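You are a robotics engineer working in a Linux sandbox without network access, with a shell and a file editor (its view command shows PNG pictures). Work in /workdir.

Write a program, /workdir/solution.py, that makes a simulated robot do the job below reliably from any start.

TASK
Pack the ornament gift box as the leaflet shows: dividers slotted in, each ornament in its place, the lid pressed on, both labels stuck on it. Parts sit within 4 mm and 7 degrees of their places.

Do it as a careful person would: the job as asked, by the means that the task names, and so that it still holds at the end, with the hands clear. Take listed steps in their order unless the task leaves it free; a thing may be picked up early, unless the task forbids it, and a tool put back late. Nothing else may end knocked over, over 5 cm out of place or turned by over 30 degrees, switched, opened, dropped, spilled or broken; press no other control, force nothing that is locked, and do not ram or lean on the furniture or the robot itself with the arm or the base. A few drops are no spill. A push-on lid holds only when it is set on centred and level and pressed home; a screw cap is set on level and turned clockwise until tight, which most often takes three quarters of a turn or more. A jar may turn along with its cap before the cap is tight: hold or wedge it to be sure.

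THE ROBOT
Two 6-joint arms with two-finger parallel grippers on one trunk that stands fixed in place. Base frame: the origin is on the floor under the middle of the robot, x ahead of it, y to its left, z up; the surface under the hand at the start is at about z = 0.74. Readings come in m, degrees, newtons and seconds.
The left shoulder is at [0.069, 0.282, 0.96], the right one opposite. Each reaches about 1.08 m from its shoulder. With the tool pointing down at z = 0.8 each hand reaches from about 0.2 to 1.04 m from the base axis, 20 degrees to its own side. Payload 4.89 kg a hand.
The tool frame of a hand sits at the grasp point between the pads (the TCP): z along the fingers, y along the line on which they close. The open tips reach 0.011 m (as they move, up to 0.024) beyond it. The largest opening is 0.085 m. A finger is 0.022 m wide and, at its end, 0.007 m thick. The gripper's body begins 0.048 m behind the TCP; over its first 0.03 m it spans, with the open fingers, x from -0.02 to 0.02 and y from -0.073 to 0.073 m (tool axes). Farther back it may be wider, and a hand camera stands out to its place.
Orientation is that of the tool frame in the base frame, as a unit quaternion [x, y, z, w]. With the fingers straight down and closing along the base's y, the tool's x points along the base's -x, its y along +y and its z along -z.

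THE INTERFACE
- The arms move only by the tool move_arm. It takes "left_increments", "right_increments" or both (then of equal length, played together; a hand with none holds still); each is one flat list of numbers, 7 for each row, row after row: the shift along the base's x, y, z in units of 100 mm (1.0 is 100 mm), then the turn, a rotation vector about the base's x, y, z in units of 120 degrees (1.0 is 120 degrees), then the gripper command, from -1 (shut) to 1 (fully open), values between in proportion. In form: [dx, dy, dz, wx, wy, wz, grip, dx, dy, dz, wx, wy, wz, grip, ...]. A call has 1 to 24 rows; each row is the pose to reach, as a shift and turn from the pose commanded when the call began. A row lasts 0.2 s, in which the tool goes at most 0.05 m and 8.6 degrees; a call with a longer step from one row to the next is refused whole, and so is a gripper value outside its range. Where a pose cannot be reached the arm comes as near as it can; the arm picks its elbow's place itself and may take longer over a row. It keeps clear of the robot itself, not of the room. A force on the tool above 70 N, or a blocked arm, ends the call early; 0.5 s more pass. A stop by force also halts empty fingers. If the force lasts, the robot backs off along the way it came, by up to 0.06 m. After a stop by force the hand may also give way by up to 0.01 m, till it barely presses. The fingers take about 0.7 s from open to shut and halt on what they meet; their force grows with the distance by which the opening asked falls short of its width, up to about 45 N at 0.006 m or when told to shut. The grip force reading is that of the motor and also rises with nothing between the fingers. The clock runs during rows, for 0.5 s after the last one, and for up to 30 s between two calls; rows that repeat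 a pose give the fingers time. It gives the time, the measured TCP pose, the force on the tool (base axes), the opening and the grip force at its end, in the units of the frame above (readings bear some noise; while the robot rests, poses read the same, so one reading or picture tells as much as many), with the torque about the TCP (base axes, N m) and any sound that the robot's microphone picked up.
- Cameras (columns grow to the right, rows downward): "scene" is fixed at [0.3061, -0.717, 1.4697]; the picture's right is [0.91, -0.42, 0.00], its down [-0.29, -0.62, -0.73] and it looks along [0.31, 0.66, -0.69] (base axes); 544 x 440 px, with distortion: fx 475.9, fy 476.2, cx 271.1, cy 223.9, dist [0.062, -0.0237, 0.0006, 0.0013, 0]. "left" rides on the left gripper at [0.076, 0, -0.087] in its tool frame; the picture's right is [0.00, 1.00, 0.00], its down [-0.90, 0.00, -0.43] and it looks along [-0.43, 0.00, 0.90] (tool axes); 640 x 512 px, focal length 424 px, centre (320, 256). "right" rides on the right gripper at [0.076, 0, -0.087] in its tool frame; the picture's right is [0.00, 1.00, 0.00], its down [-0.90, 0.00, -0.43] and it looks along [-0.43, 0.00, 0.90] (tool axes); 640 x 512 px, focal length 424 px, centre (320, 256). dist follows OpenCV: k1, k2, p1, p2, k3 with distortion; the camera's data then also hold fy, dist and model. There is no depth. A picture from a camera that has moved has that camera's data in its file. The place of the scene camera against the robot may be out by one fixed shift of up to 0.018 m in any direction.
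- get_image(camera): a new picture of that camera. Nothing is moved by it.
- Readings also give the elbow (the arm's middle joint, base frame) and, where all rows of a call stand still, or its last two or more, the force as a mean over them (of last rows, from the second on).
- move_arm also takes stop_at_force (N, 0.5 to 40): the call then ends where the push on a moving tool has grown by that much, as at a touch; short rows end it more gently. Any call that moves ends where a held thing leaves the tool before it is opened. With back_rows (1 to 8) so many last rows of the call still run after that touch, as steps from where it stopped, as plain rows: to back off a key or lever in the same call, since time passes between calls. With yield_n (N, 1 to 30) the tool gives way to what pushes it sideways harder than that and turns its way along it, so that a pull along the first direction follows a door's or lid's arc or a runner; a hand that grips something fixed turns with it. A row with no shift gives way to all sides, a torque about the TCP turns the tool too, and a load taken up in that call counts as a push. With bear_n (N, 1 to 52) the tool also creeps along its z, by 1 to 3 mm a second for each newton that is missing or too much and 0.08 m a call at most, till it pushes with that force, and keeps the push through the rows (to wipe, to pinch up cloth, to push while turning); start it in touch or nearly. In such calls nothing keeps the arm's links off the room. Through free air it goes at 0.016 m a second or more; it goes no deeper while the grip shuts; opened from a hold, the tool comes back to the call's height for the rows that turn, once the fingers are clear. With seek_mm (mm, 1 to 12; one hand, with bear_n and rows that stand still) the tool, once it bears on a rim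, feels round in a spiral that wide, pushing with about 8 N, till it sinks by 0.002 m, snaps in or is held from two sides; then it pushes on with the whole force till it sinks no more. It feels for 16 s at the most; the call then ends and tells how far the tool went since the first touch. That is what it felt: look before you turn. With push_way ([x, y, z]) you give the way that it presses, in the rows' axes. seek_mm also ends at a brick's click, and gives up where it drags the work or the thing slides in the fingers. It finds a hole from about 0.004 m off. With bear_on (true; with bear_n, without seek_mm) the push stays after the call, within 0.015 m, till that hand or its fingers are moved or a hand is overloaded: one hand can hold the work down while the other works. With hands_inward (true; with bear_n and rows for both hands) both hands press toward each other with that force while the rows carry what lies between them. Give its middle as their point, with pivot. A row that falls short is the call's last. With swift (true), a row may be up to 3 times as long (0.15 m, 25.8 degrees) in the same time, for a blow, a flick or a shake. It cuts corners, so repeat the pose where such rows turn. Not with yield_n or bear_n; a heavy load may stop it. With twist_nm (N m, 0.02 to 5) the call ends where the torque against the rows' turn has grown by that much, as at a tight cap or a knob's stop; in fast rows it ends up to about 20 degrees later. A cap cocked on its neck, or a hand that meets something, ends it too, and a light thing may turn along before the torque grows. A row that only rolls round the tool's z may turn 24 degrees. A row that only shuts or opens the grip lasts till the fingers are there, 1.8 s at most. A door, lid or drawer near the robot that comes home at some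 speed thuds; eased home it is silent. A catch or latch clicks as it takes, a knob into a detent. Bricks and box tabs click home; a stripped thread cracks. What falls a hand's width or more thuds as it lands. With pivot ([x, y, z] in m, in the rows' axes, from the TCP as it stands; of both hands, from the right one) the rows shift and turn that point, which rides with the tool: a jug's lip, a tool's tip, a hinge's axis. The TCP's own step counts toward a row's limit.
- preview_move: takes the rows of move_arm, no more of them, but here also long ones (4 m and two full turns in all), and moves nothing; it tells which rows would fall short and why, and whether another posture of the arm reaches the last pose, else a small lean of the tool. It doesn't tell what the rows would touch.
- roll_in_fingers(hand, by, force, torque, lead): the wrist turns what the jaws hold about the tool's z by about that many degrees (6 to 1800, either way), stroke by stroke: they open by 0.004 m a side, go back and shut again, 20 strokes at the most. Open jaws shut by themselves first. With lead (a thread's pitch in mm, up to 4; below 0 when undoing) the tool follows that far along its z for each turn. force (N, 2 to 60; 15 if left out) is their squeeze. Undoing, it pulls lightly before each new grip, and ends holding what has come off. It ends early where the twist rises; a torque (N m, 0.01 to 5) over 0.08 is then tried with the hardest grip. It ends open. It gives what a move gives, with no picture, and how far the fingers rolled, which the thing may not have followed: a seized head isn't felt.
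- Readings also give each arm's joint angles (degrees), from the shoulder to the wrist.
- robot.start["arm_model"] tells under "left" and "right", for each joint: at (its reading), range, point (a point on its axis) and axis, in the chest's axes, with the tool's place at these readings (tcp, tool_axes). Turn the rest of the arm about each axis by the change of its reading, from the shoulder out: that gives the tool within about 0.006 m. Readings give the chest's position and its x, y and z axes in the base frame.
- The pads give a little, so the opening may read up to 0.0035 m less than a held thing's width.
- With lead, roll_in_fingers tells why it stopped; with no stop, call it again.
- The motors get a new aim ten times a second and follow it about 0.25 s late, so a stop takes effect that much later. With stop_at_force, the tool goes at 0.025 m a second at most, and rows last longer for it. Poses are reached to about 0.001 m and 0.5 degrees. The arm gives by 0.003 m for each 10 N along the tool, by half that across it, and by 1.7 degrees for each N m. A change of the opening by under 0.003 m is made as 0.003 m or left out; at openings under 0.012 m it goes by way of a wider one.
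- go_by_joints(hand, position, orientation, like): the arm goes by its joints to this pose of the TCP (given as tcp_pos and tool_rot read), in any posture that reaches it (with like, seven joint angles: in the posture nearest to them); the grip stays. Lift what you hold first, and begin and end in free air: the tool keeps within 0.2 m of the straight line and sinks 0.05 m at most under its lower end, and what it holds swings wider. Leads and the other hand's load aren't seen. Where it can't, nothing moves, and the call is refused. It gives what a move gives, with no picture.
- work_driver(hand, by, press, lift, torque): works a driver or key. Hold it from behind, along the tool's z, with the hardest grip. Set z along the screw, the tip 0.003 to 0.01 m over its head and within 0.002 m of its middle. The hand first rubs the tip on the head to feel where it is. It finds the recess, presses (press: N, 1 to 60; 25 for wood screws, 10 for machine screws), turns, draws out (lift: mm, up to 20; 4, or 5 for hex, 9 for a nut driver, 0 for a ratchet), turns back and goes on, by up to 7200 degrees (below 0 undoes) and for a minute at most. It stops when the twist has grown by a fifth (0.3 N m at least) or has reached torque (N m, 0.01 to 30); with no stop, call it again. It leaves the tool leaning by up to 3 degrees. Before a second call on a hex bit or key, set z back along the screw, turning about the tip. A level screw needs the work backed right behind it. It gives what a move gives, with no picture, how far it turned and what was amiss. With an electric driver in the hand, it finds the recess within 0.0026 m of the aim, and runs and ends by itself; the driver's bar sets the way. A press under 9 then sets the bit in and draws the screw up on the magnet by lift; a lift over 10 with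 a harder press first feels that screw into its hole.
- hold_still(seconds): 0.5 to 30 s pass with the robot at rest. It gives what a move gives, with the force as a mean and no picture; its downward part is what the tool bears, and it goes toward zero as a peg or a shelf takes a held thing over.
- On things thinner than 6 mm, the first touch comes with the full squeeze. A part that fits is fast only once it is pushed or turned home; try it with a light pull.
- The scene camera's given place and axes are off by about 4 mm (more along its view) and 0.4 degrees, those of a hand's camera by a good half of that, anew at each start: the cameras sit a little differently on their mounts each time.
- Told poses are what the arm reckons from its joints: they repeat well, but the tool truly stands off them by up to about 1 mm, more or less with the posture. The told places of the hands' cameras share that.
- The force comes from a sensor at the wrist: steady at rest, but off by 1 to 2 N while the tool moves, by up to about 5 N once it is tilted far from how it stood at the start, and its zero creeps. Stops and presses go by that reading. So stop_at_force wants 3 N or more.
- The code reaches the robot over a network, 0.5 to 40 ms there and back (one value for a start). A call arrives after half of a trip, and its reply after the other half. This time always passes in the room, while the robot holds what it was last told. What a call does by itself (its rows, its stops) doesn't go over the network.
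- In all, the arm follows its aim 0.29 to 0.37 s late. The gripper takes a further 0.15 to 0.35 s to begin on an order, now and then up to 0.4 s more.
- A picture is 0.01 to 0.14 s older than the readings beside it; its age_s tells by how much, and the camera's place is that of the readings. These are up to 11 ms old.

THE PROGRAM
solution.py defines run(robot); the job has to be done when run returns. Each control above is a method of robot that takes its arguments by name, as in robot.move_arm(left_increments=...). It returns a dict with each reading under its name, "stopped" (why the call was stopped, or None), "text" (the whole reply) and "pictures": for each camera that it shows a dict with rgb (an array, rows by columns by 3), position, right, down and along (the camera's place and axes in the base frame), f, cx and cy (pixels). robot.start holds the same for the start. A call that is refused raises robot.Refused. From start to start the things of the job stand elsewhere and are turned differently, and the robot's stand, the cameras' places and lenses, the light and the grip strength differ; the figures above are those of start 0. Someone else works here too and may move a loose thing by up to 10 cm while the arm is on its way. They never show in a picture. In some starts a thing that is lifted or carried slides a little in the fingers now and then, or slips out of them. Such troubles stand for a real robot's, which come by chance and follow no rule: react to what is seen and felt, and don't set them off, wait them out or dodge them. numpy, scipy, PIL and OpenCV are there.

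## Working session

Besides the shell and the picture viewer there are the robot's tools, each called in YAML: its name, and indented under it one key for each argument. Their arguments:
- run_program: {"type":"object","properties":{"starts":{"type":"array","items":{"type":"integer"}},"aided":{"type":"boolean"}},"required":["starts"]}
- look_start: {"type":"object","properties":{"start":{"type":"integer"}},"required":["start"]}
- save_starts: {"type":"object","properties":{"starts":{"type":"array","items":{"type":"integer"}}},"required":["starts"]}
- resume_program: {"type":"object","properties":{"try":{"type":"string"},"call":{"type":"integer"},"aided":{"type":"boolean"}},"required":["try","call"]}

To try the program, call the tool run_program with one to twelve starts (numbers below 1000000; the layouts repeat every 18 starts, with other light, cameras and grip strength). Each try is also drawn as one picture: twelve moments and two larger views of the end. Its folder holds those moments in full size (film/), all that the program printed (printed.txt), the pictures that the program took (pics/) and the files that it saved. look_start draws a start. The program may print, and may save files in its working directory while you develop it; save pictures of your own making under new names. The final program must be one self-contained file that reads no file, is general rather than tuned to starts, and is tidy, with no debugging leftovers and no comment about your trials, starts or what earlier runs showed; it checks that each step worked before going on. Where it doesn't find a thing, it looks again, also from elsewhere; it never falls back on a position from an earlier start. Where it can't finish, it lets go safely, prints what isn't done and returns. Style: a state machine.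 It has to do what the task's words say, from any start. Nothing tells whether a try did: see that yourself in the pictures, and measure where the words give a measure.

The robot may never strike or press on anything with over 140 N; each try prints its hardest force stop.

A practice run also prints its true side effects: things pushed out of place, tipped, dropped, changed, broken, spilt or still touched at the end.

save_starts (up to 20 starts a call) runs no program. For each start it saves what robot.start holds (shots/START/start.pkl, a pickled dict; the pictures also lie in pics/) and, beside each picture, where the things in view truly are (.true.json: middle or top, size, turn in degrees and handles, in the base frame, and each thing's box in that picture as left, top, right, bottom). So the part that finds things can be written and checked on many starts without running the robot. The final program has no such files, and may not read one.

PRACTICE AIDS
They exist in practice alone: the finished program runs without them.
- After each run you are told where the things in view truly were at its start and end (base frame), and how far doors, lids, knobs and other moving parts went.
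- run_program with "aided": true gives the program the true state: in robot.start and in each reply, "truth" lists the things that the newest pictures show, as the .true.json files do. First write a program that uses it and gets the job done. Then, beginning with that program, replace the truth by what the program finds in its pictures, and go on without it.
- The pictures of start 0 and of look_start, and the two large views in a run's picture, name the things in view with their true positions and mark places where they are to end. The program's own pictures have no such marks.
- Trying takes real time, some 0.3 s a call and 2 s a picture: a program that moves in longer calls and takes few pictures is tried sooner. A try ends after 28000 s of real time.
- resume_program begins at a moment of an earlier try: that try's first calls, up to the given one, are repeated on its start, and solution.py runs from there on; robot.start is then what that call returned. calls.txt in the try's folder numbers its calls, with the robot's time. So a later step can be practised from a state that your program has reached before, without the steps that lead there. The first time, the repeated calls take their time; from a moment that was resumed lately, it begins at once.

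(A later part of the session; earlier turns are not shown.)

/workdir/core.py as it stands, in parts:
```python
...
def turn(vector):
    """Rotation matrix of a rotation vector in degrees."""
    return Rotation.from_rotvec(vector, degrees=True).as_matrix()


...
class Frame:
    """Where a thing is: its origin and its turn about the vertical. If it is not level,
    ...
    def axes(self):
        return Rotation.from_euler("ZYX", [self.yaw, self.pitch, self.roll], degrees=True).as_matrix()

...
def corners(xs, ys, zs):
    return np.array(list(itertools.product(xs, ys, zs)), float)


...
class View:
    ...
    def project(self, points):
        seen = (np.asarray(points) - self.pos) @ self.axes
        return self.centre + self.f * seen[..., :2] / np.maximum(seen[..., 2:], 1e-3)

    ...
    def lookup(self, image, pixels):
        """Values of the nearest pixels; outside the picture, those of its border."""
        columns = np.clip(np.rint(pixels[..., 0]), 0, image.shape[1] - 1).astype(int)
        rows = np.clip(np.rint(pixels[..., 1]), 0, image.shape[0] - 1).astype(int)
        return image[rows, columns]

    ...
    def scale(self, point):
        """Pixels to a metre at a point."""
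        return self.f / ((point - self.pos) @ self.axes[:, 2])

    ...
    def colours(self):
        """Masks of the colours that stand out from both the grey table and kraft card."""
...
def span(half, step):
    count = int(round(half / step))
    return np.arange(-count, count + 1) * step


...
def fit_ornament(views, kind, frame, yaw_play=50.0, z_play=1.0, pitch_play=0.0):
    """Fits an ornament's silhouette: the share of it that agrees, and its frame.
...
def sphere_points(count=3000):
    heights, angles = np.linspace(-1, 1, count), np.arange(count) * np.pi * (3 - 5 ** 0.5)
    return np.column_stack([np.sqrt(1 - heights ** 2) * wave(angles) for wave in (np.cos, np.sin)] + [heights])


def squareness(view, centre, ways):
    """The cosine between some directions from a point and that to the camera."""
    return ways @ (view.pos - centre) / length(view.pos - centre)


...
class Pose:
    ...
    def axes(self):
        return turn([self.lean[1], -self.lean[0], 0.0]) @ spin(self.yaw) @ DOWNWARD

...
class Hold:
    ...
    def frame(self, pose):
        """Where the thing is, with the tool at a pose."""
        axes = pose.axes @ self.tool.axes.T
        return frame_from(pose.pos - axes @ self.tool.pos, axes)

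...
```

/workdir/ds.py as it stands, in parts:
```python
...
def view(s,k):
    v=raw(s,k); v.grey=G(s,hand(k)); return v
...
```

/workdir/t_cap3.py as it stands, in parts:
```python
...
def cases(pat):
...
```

View /workdir/tmp/a.png

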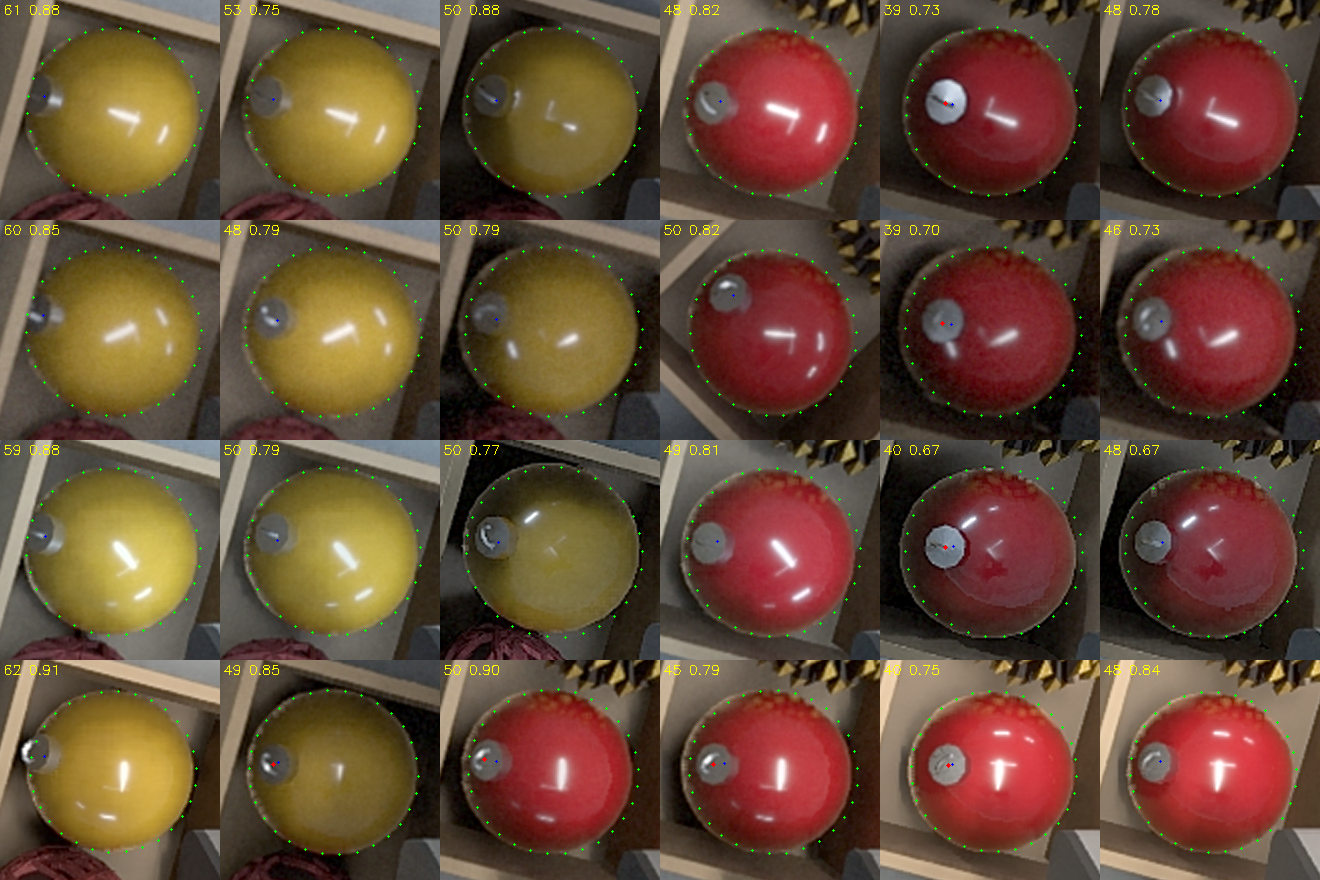

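```bash
cd /workdir && cat > t_cap4.py <<'E'
from t_cap3 import *
def fit_cap(view, kind, frame, lo=.017, hi=.021, rad=.0042):
    """The direction of a bauble's cap, near the z of a frame at its middle; None if it does not show there."""
    surface = sphere_points(12000)
    surface = surface[(squareness(view, frame.pos, surface) > 0.45) & (surface @ frame.axes[:, 2] > 0.7)]
    pixels = view.project(frame.pos + 0.0175 * surface)
    bare = np.where(view.lookup(view.colours[SHAPES[kind].colour], pixels), -1, 1) * squareness(view, frame.pos, surface)
    ways = Rotation.from_rotvec(corners(span(21, 1), span(21, 1), (0,)), degrees=True).apply(UP) @ frame.axes.T
    covered = np.any([np.linalg.norm(view.project(frame.pos + r * ways)[:, None] - pixels, axis=-1)
                      < rad * view.scale(frame.pos+r*frame.axes[:,2]) for r in np.linspace(lo, hi, 3)], 0)
    score = covered @ bare
    return ways[score.argmax()], score.max() / (covered[score.argmax()] @ np.abs(bare))
C=[(v,k,Frame(fit_ornament([v],k,G,z_play=.01)[1].pos,G.yaw,50),G,x) for f,v,k,G,x in cases('117_*')]
for lo,hi,rad in((.017,.021,.0042),(.017,.021,.0045),(.019,.021,.0045),(.0205,.0205,.0046),(.02,.02,.005)):
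    R=[]
    for v,k,F,G,x in C:
        c,s=fit_cap(v,k,F,lo,hi,rad); R.append((k=='red',x['tilt'],np.degrees(np.arccos(c[2]))-x['tilt'],np.degrees(np.arcsin((c@G.axes)[1])),s))
    R=np.array(R); print(lo,hi,rad,[(R[R[:,0]==r,2].mean().round(1),R[R[:,0]==r,2].std().round(1)) for r in(0,1)],'side',R[:,3].mean().round(1),R[:,3].std().round(1),'minscore',R[:,4].min().round(2))
    print('   ',R[:,2].round().astype(int))
print('   ',R[:,1].astype(int)); print('   ',R[:,3].round().astype(int))
E
python3 t_cap4.py
```

```text
0.017 0.021 0.0042 [(np.float64(13.6), np.float64(3.4)), (np.float64(11.6), np.float64(5.8))] side 1.0 2.1 minscore 0.35
    [10 18 18 14  2 14 11 14 19 12  5 14 12 14 10 16 10 14  9 14 20 15 -1 15]
0.017 0.021 0.0045 [(np.float64(15.0), np.float64(3.9)), (np.float64(12.8), np.float64(7.0))] side 1.3 2.1 minscore 0.2
    [10 18 21 17  1 16 11 16 21 14  3 16 12 16 15 18 12 16  9 16 21 17 -2 17]
0.019 0.021 0.0045 [(np.float64(9.2), np.float64(2.0)), (np.float64(7.6), np.float64(4.2))] side 0.7 1.9 minscore 0.32
    [ 9 11 12  9  1  9 10  9 12  8  3  9  5  8  7 11  8  9  9  9 13 12 -2  9]
0.0205 0.0205 0.0046 [(np.float64(5.1), np.float64(2.2)), (np.float64(5.3), np.float64(2.7))] side 0.3 1.8 minscore 0.42
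    [ 3  7  8  6  1  6  5  6  9  4  3  6  1  4  4  7  7  7  4  5  9  7 -1  6]
0.02 0.02 0.005 [(np.float64(9.2), np.float64(1.9)), (np.float64(7.6), np.float64(3.9))] side 0.6 1.7 minscore 0.21
    [10 12 11  9  1  9 10  9 12  8  3  9  6  8  7 10  9  9  8  8 13 11 -1  8]
    [61 53 50 48 39 48 60 48 50 50 39 46 59 50 50 49 40 48 62 49 50 45 40 48]
    [ 2  1 -1  3 -1 -1 -1 -1 -2  1  1  1  0 -2 -1  3  2  2 -1  4  2  3 -1  2]
```

```bash
cd /workdir && python3 - <<'E'
import re
s=open('t_cap4.py').read()
s=re.sub(r"for lo,hi,rad in\(.*\):",'for lo,hi,rad in((.017,.021,.0033),(.017,.021,.003),(.019,.021,.0034),(.019,.0215,.0032),(.0205,.0205,.0036),(.0205,.0205,.0033)):',s)
open('t_cap4.py','w').write(s)
E
python3 t_cap4.py | sed 's/np.float64//g'
```

```text
0.017 0.021 0.0033 [((8.2), (2.6)), ((8.4), (3.0))] side 0.5 2.1 minscore 0.73
    [ 7  9 13  8  5  9  7  8 13  7  6 10  5  6  6 10  6 11  9  7 14 11  2 10]
0.017 0.021 0.003 [((6.5), (2.6)), ((7.1), (2.3))] side 0.5 2.0 minscore 0.77
    [ 5  5 11  6  4  7  4  7 12  5  7  8  5  5  4  8  6  9  7  6 12  9  3  8]
0.019 0.021 0.0034 [((2.4), (2.5)), ((4.3), (1.6))] side 0.2 1.8 minscore 0.75
    [ 0  3  7  4  3  5 -1  3  7  2  5  5  0  1  2  5  4  6  2  2  7  6  1  3]
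0.019 0.0215 0.0032 [((1.4), (2.6)), ((3.6), (1.6))] side 0.2 1.8 minscore 0.79
    [-2  1  6  3  2  4 -2  2  6  1  5  4 -1  2  1  4  4  5  0  2  6  5  1  2]
0.0205 0.0205 0.0036 [((0.3), (2.6)), ((2.9), (1.4))] side 0.0 1.6 minscore 0.83
    [-4  2  4  2  2  2 -1  1  4  1  5  4 -3  1  2  3  4  5 -3  0  4  4  1  1]
0.0205 0.0205 0.0033 [((-0.7), (3.4)), ((3.6), (1.8))] side 0.2 1.7 minscore 0.81
    [-4  1  3  3  4  3 -6  1  3  2  7  4 -5  1  3  2  5  5 -5  0  3  6  1  1]
    [61 53 50 48 39 48 60 48 50 50 39 46 59 50 50 49 40 48 62 49 50 45 40 48]
    [ 0  0 -2  1 -1  0 -1 -1 -3  1  0  3 -1 -3 -2  3  1  3 -1  2  1  1  1  2]
```

```bash
cd /workdir && cat > t_cap4.py <<'E'
from t_cap3 import *
def fit_cap(view, kind, frame, r, rad, sq):
    surface = sphere_points(12000)
    facing = squareness(view, frame.pos, surface)
    near = (facing > sq) & (surface @ frame.axes[:, 2] > 0.7)
    pixels = view.project(frame.pos + 0.0175 * surface[near])
    bare = np.where(view.lookup(view.colours[SHAPES[kind].colour], pixels), -1, 1) * facing[near]
    ways = turn(corners(span(21, 1), span(21, 1), (0,)))[:, :, 2] @ frame.axes.T
    tops = view.project(frame.pos + r * ways)
    covered = np.linalg.norm(tops[:, None] - pixels, axis=-1) < rad * view.scale(frame.pos)
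    best = (covered @ bare).argmax()
    return ways[best], (bare[covered[best]] > 0).mean(), covered[best]@bare
C=[(v,k,Frame(fit_ornament([v],k,G,z_play=.01)[1].pos,G.yaw,50),G,x) for f,v,k,G,x in cases('117_*')]
for p in((.021,.004,.45),(.021,.004,.35),(.021,.0043,.45),(.0215,.0043,.45),(.0215,.0043,.5),(.021,.0038,.38)):
    R=[]
    for v,k,F,G,x in C:
        c,s,a=fit_cap(v,k,F,*p); R.append((k=='red',x['tilt'],np.degrees(np.arccos(c[2]))-x['tilt'],np.degrees(np.arcsin((c@G.axes)[1])),s,a,fit_cap(v,k,replace(F,yaw=F.yaw+90),*p)[2],fit_cap(v,k,replace(F,yaw=F.yaw-90),*p)[2]))
    R=np.array(R); print(p,[(R[R[:,0]==r,2].mean().round(1),R[R[:,0]==r,2].std().round(1)) for r in(0,1)],'side',R[:,3].mean().round(1),R[:,3].std().round(1),'min',R[:,4:6].min(0).round(2),R[:,5].max().round(),'false',np.percentile(R[:,6:],(50,90,100)))
    print('   ',R[:,2].round().astype(int))
print('   ',R[:,1].astype(int))
E
python3 t_cap4.py | sed 's/np.float64//g'
```

```text
(0.021, 0.004, 0.45) [((-1.2), (2.9)), ((1.8), (1.3))] side -0.2 1.5 min [ 0.9 78.1] 150.0 false [ 0.7  5.5 21. ]
    [-5  1  3  1  1  2 -4  0  3  0  3  3 -5  0  0  1  3  3 -4 -2  3  3  0  0]
(0.021, 0.004, 0.35) [((-0.8), (2.5)), ((2.5), (2.0))] side -0.3 1.4 min [ 0.9 97.2] 154.0 false [ 8.2 16.9 38. ]
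    [-2  1  3  1  1  4 -4  0  3  0  3  5 -4  0  0  2  3  6 -4 -2  3  5  0  0]
(0.021, 0.0043, 0.45) [((0.1), (2.5)), ((2.3), (1.2))] side -0.1 1.5 min [ 0.8 73.9] 168.0 false [ 0.7  5.5 21. ]
    [-4  2  4  2  2  2 -1  1  4  1  4  3 -3  0  0  2  2  3 -2  0  4  4  0  1]
(0.0215, 0.0043, 0.45) [((-1.0), (2.5)), ((1.2), (1.4))] side -0.2 1.5 min [ 0.8 74.3] 167.0 false [ 0.7  5.4 22.5]
    [-4  0  3  0  1  1 -3  0  3 -1  3  2 -4 -1 -1  1  2  2 -4  0  3  3 -1  0]
(0.0215, 0.0043, 0.5) [((-1.0), (2.5)), ((1.3), (1.3))] side -0.2 1.5 min [ 0.9 64.3] 160.0 false [ 0.   2.1 13.3]
    [-4  0  3  1  1  1 -3  0  3 -1  3  2 -4 -1 -1  1  2  2 -4  0  3  3 -1  0]
(0.021, 0.0038, 0.38) [((-1.3), (3.1)), ((2.9), (1.6))] side -0.4 1.6 min [ 0.9 92.4] 140.0 false [ 5.5 12.7 32.6]
    [-5  0  2  2  3  3 -6  0  3  2  4  5 -5  1  1  2  4  5 -5 -1  3  5  0  0]
    [61 53 50 48 39 48 60 48 50 50 39 46 59 50 50 49 40 48 62 49 50 45 40 48]/workdir/t_cap4.py:12: RuntimeWarning: Mean of empty slice.
  return ways[best], (bare[covered[best]] > 0).mean(), covered[best]@bare
numpy/_core/_methods.py:144: RuntimeWarning: invalid value encountered in scalar divide
  ret = ret.dtype.type(ret / rcount)
```

```bash
cd /workdir && cat t_cap4.py && grep -n "def find_cap" -A60 src/27_ornaments.py | head -120 && grep -n "find_cap\|sphere_points" src/*.py
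```

```text
from t_cap3 import *
def fit_cap(view, kind, frame, r, rad, sq):
    surface = sphere_points(12000)
    facing = squareness(view, frame.pos, surface)
    near = (facing > sq) & (surface @ frame.axes[:, 2] > 0.7)
    pixels = view.project(frame.pos + 0.0175 * surface[near])
    bare = np.where(view.lookup(view.colours[SHAPES[kind].colour], pixels), -1, 1) * facing[near]
    ways = turn(corners(span(21, 1), span(21, 1), (0,)))[:, :, 2] @ frame.axes.T
    tops = view.project(frame.pos + r * ways)
    covered = np.linalg.norm(tops[:, None] - pixels, axis=-1) < rad * view.scale(frame.pos)
    best = (covered @ bare).argmax()
    return ways[best], (bare[covered[best]] > 0).mean(), covered[best]@bare
C=[(v,k,Frame(fit_ornament([v],k,G,z_play=.01)[1].pos,G.yaw,50),G,x) for f,v,k,G,x in cases('117_*')]
for p in((.021,.004,.45),(.021,.004,.35),(.021,.0043,.45),(.0215,.0043,.45),(.0215,.0043,.5),(.021,.0038,.38)):
    R=[]
    for v,k,F,G,x in C:
        c,s,a=fit_cap(v,k,F,*p); R.append((k=='red',x['tilt'],np.degrees(np.arccos(c[2]))-x['tilt'],np.degrees(np.arcsin((c@G.axes)[1])),s,a,fit_cap(v,k,replace(F,yaw=F.yaw+90),*p)[2],fit_cap(v,k,replace(F,yaw=F.yaw-90),*p)[2]))
    R=np.array(R); print(p,[(R[R[:,0]==r,2].mean().round(1),R[R[:,0]==r,2].std().round(1)) for r in(0,1)],'side',R[:,3].mean().round(1),R[:,3].std().round(1),'min',R[:,4:6].min(0).round(2),R[:,5].max().round(),'false',np.percentile(R[:,6:],(50,90,100)))
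    print('   ',R[:,2].round().astype(int))
print('   ',R[:,1].astype(int))
221:def find_cap(view, kind, centre):
222-    """The direction from a bauble's middle to its cap; None unless the cap shows in front of the ball."""
223-    ways = sphere_points()
224-    ways = ways[squareness(view, centre, ways) > 0.45]
225-    bare = view.colours["silver"] & ~view.colours[SHAPES[kind].colour]
226-    spot = disc(0.0085 * view.scale(centre)).astype(np.float32)
227-    shares = cv2.filter2D(bare.astype(np.float32), -1, spot / spot.sum())
228-    score = view.lookup(shares, view.project(centre + 0.019 * ways))
229-    score *= view.lookup(bare, view.project(centre + 0.0175 * ways))
230-    if score.max() < 0.55:
231-        return None
232-    way = ways[score > score.max() - 0.05].mean(0)
233-    return way / length(way)
234-
235-
236-def find_low_cap(views, centre):
237-    """The score and direction of a cap on the underside, where it stands out light against the ball's shadow."""
238-    ways = sphere_points()
239-    ways = ways[(ways[:, 2] > -0.68) & (ways[:, 2] < -0.4)]
240-    score = -0.1 * (ways[:, 2] + 0.65)
241-    for view in views:
242-        sight = (view.pos - centre) / length(view.pos - centre)
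243-        radial = ways - np.outer(ways @ sight, sight)
244-        radial /= np.linalg.norm(radial, axis=1, keepdims=True)
245-
246-        def lightness(radius, angles):
247-            points = [centre + radius * radial @ turn(angle * sight) for angle in angles]
248-            return np.log(view.sample(view.smooth, view.project(points)).mean(-1) + 10)
249-
250-        cap = lightness(0.0192, span(8, 4))
251-        beside = np.minimum(*lightness(0.0192, (-21, 21)))
252-        bump = np.minimum(cap - lightness(0.023, span(8, 4)), cap - beside).clip(0, 0.3).mean(0)
253-        score += (bump - 0.02) * np.interp(np.abs(ways @ sight - 0.1), (0.4, 0.65), (1, 0))
254-    return score.max(), ways[score.argmax()]
src/27_ornaments.py:211:def sphere_points(count=3000):
src/27_ornaments.py:221:def find_cap(view, kind, centre):
src/27_ornaments.py:223:    ways = sphere_points()
src/27_ornaments.py:238:    ways = sphere_points()
src/55_ornament.py:163:            cap = find_cap(views[-1], self.kind, centre)
src/55_ornament.py:167:            return find_cap(max(views, key=lambda view: squareness(view, centre, cap)), self.kind, centre)
src/55_ornament.py:535:            return frame and find_cap(view, bauble.kind, frame.pos)
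```

```bash
cd /workdir && grep -n "class Straighten" -A230 src/55_ornament.py
```

```text
510:class Straighten(Step):
511-    """Rolls a bauble back that has rolled away, as it landed or while the rest was packed."""
512-    vital = False
513-
514-    def __init__(self, bench, bauble):
515-        super().__init__(bench, f"straightening {bauble.name}")
516-        self.bauble = bauble
517-        self.shift = None
518-
519-    def goal(self):
520-        return self.bench.in_tray(self.bauble.place_in_tray)
521-
522-    def find(self):
523-        bauble = self.bauble
524-        if (bauble.kind, bauble.place_in_tray) not in self.bench.packed:
525-            return State.DONE
526-        bauble.lying, bauble.flaw = self.goal(), None
527-        return State.CHECK
528-
529-    def see_cap(self):
530-        """The direction of its cap; None unless that shows from the side to which it should point."""
531-        bauble, yaw = self.bauble, self.goal().yaw
532-        with suppress(Trouble):
533-            view = self.bench.look_at(bauble.lying.pos + 0.05 * heading(yaw), 0.18, yaws=yaw + 180 + span(75, 15))
534-            frame = bauble.measure([view], bauble.lying, z_play=0.01)
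535-            return frame and find_cap(view, bauble.kind, frame.pos)
536-        return None
537-
538-    def errors_after(self, shifts, cap):
539-        """How far it would be from its place (mm), and its cap from its direction, after each of these rolls."""
540-        distances = np.linalg.norm(self.bauble.lying.pos + shifts - self.goal().pos, axis=1) / MM
541-        if cap is None:
542-            return distances, np.zeros(len(shifts))
543-        caps = Rotation.from_rotvec(np.cross(UP, shifts) / self.bauble.shape.rest).apply(cap)
544-        wanted = replace(self.goal(), pitch=CAP_TILT).axes[:, 2]
545-        return distances, np.degrees(np.arccos(np.minimum(caps @ wanted, 1.0)))
546-
547-    def check(self):
548-        bench, bauble = self.bench, self.bauble
549-        bauble.lying = bauble.lying and bauble.see_in_cell(bauble.move.arm)
550-        if bauble.lying is None:
551-            bench.packed.remove((bauble.kind, bauble.place_in_tray))
552-            bauble.over = False
553-            return State.WAIT
554-        cap, to_wall = self.see_cap(), max(-bauble.error(bauble.lying)[1], 0.0)
555-        sideways = np.sign(bauble.place_in_tray[1]) * np.linspace(min(to_wall - 2.5, 0.0), to_wall, 20) * MM
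556-        shifts = np.vstack([np.zeros(3), corners(span(0.012, 0.0003), sideways, (0.0,)) @ bench.tray.axes.T])
557-        distances, angles = self.errors_after(shifts, cap)
558-        badness = ((distances / 4) ** 4 + (angles / 7) ** 4) ** 0.25
559-        if badness[0] > max(0.65, badness.min() + 0.15) and self.visits[State.CORRECT] < 4:
560-            self.shift = shifts[badness.argmin()]
561-            return State.CORRECT
562-        self.flaw = "its cap may point the wrong way" if cap is None else None
563-        self.judge(distances[0], angles[0])
564-        return State.DONE
565-
566-    def correct(self):
567-        if not self.bauble.roll(self.bauble.lying, self.shift, [self.bench.tray.yaw + 90]):
568-            raise Trouble("no arm can roll it")
569-        return State.CHECK
```

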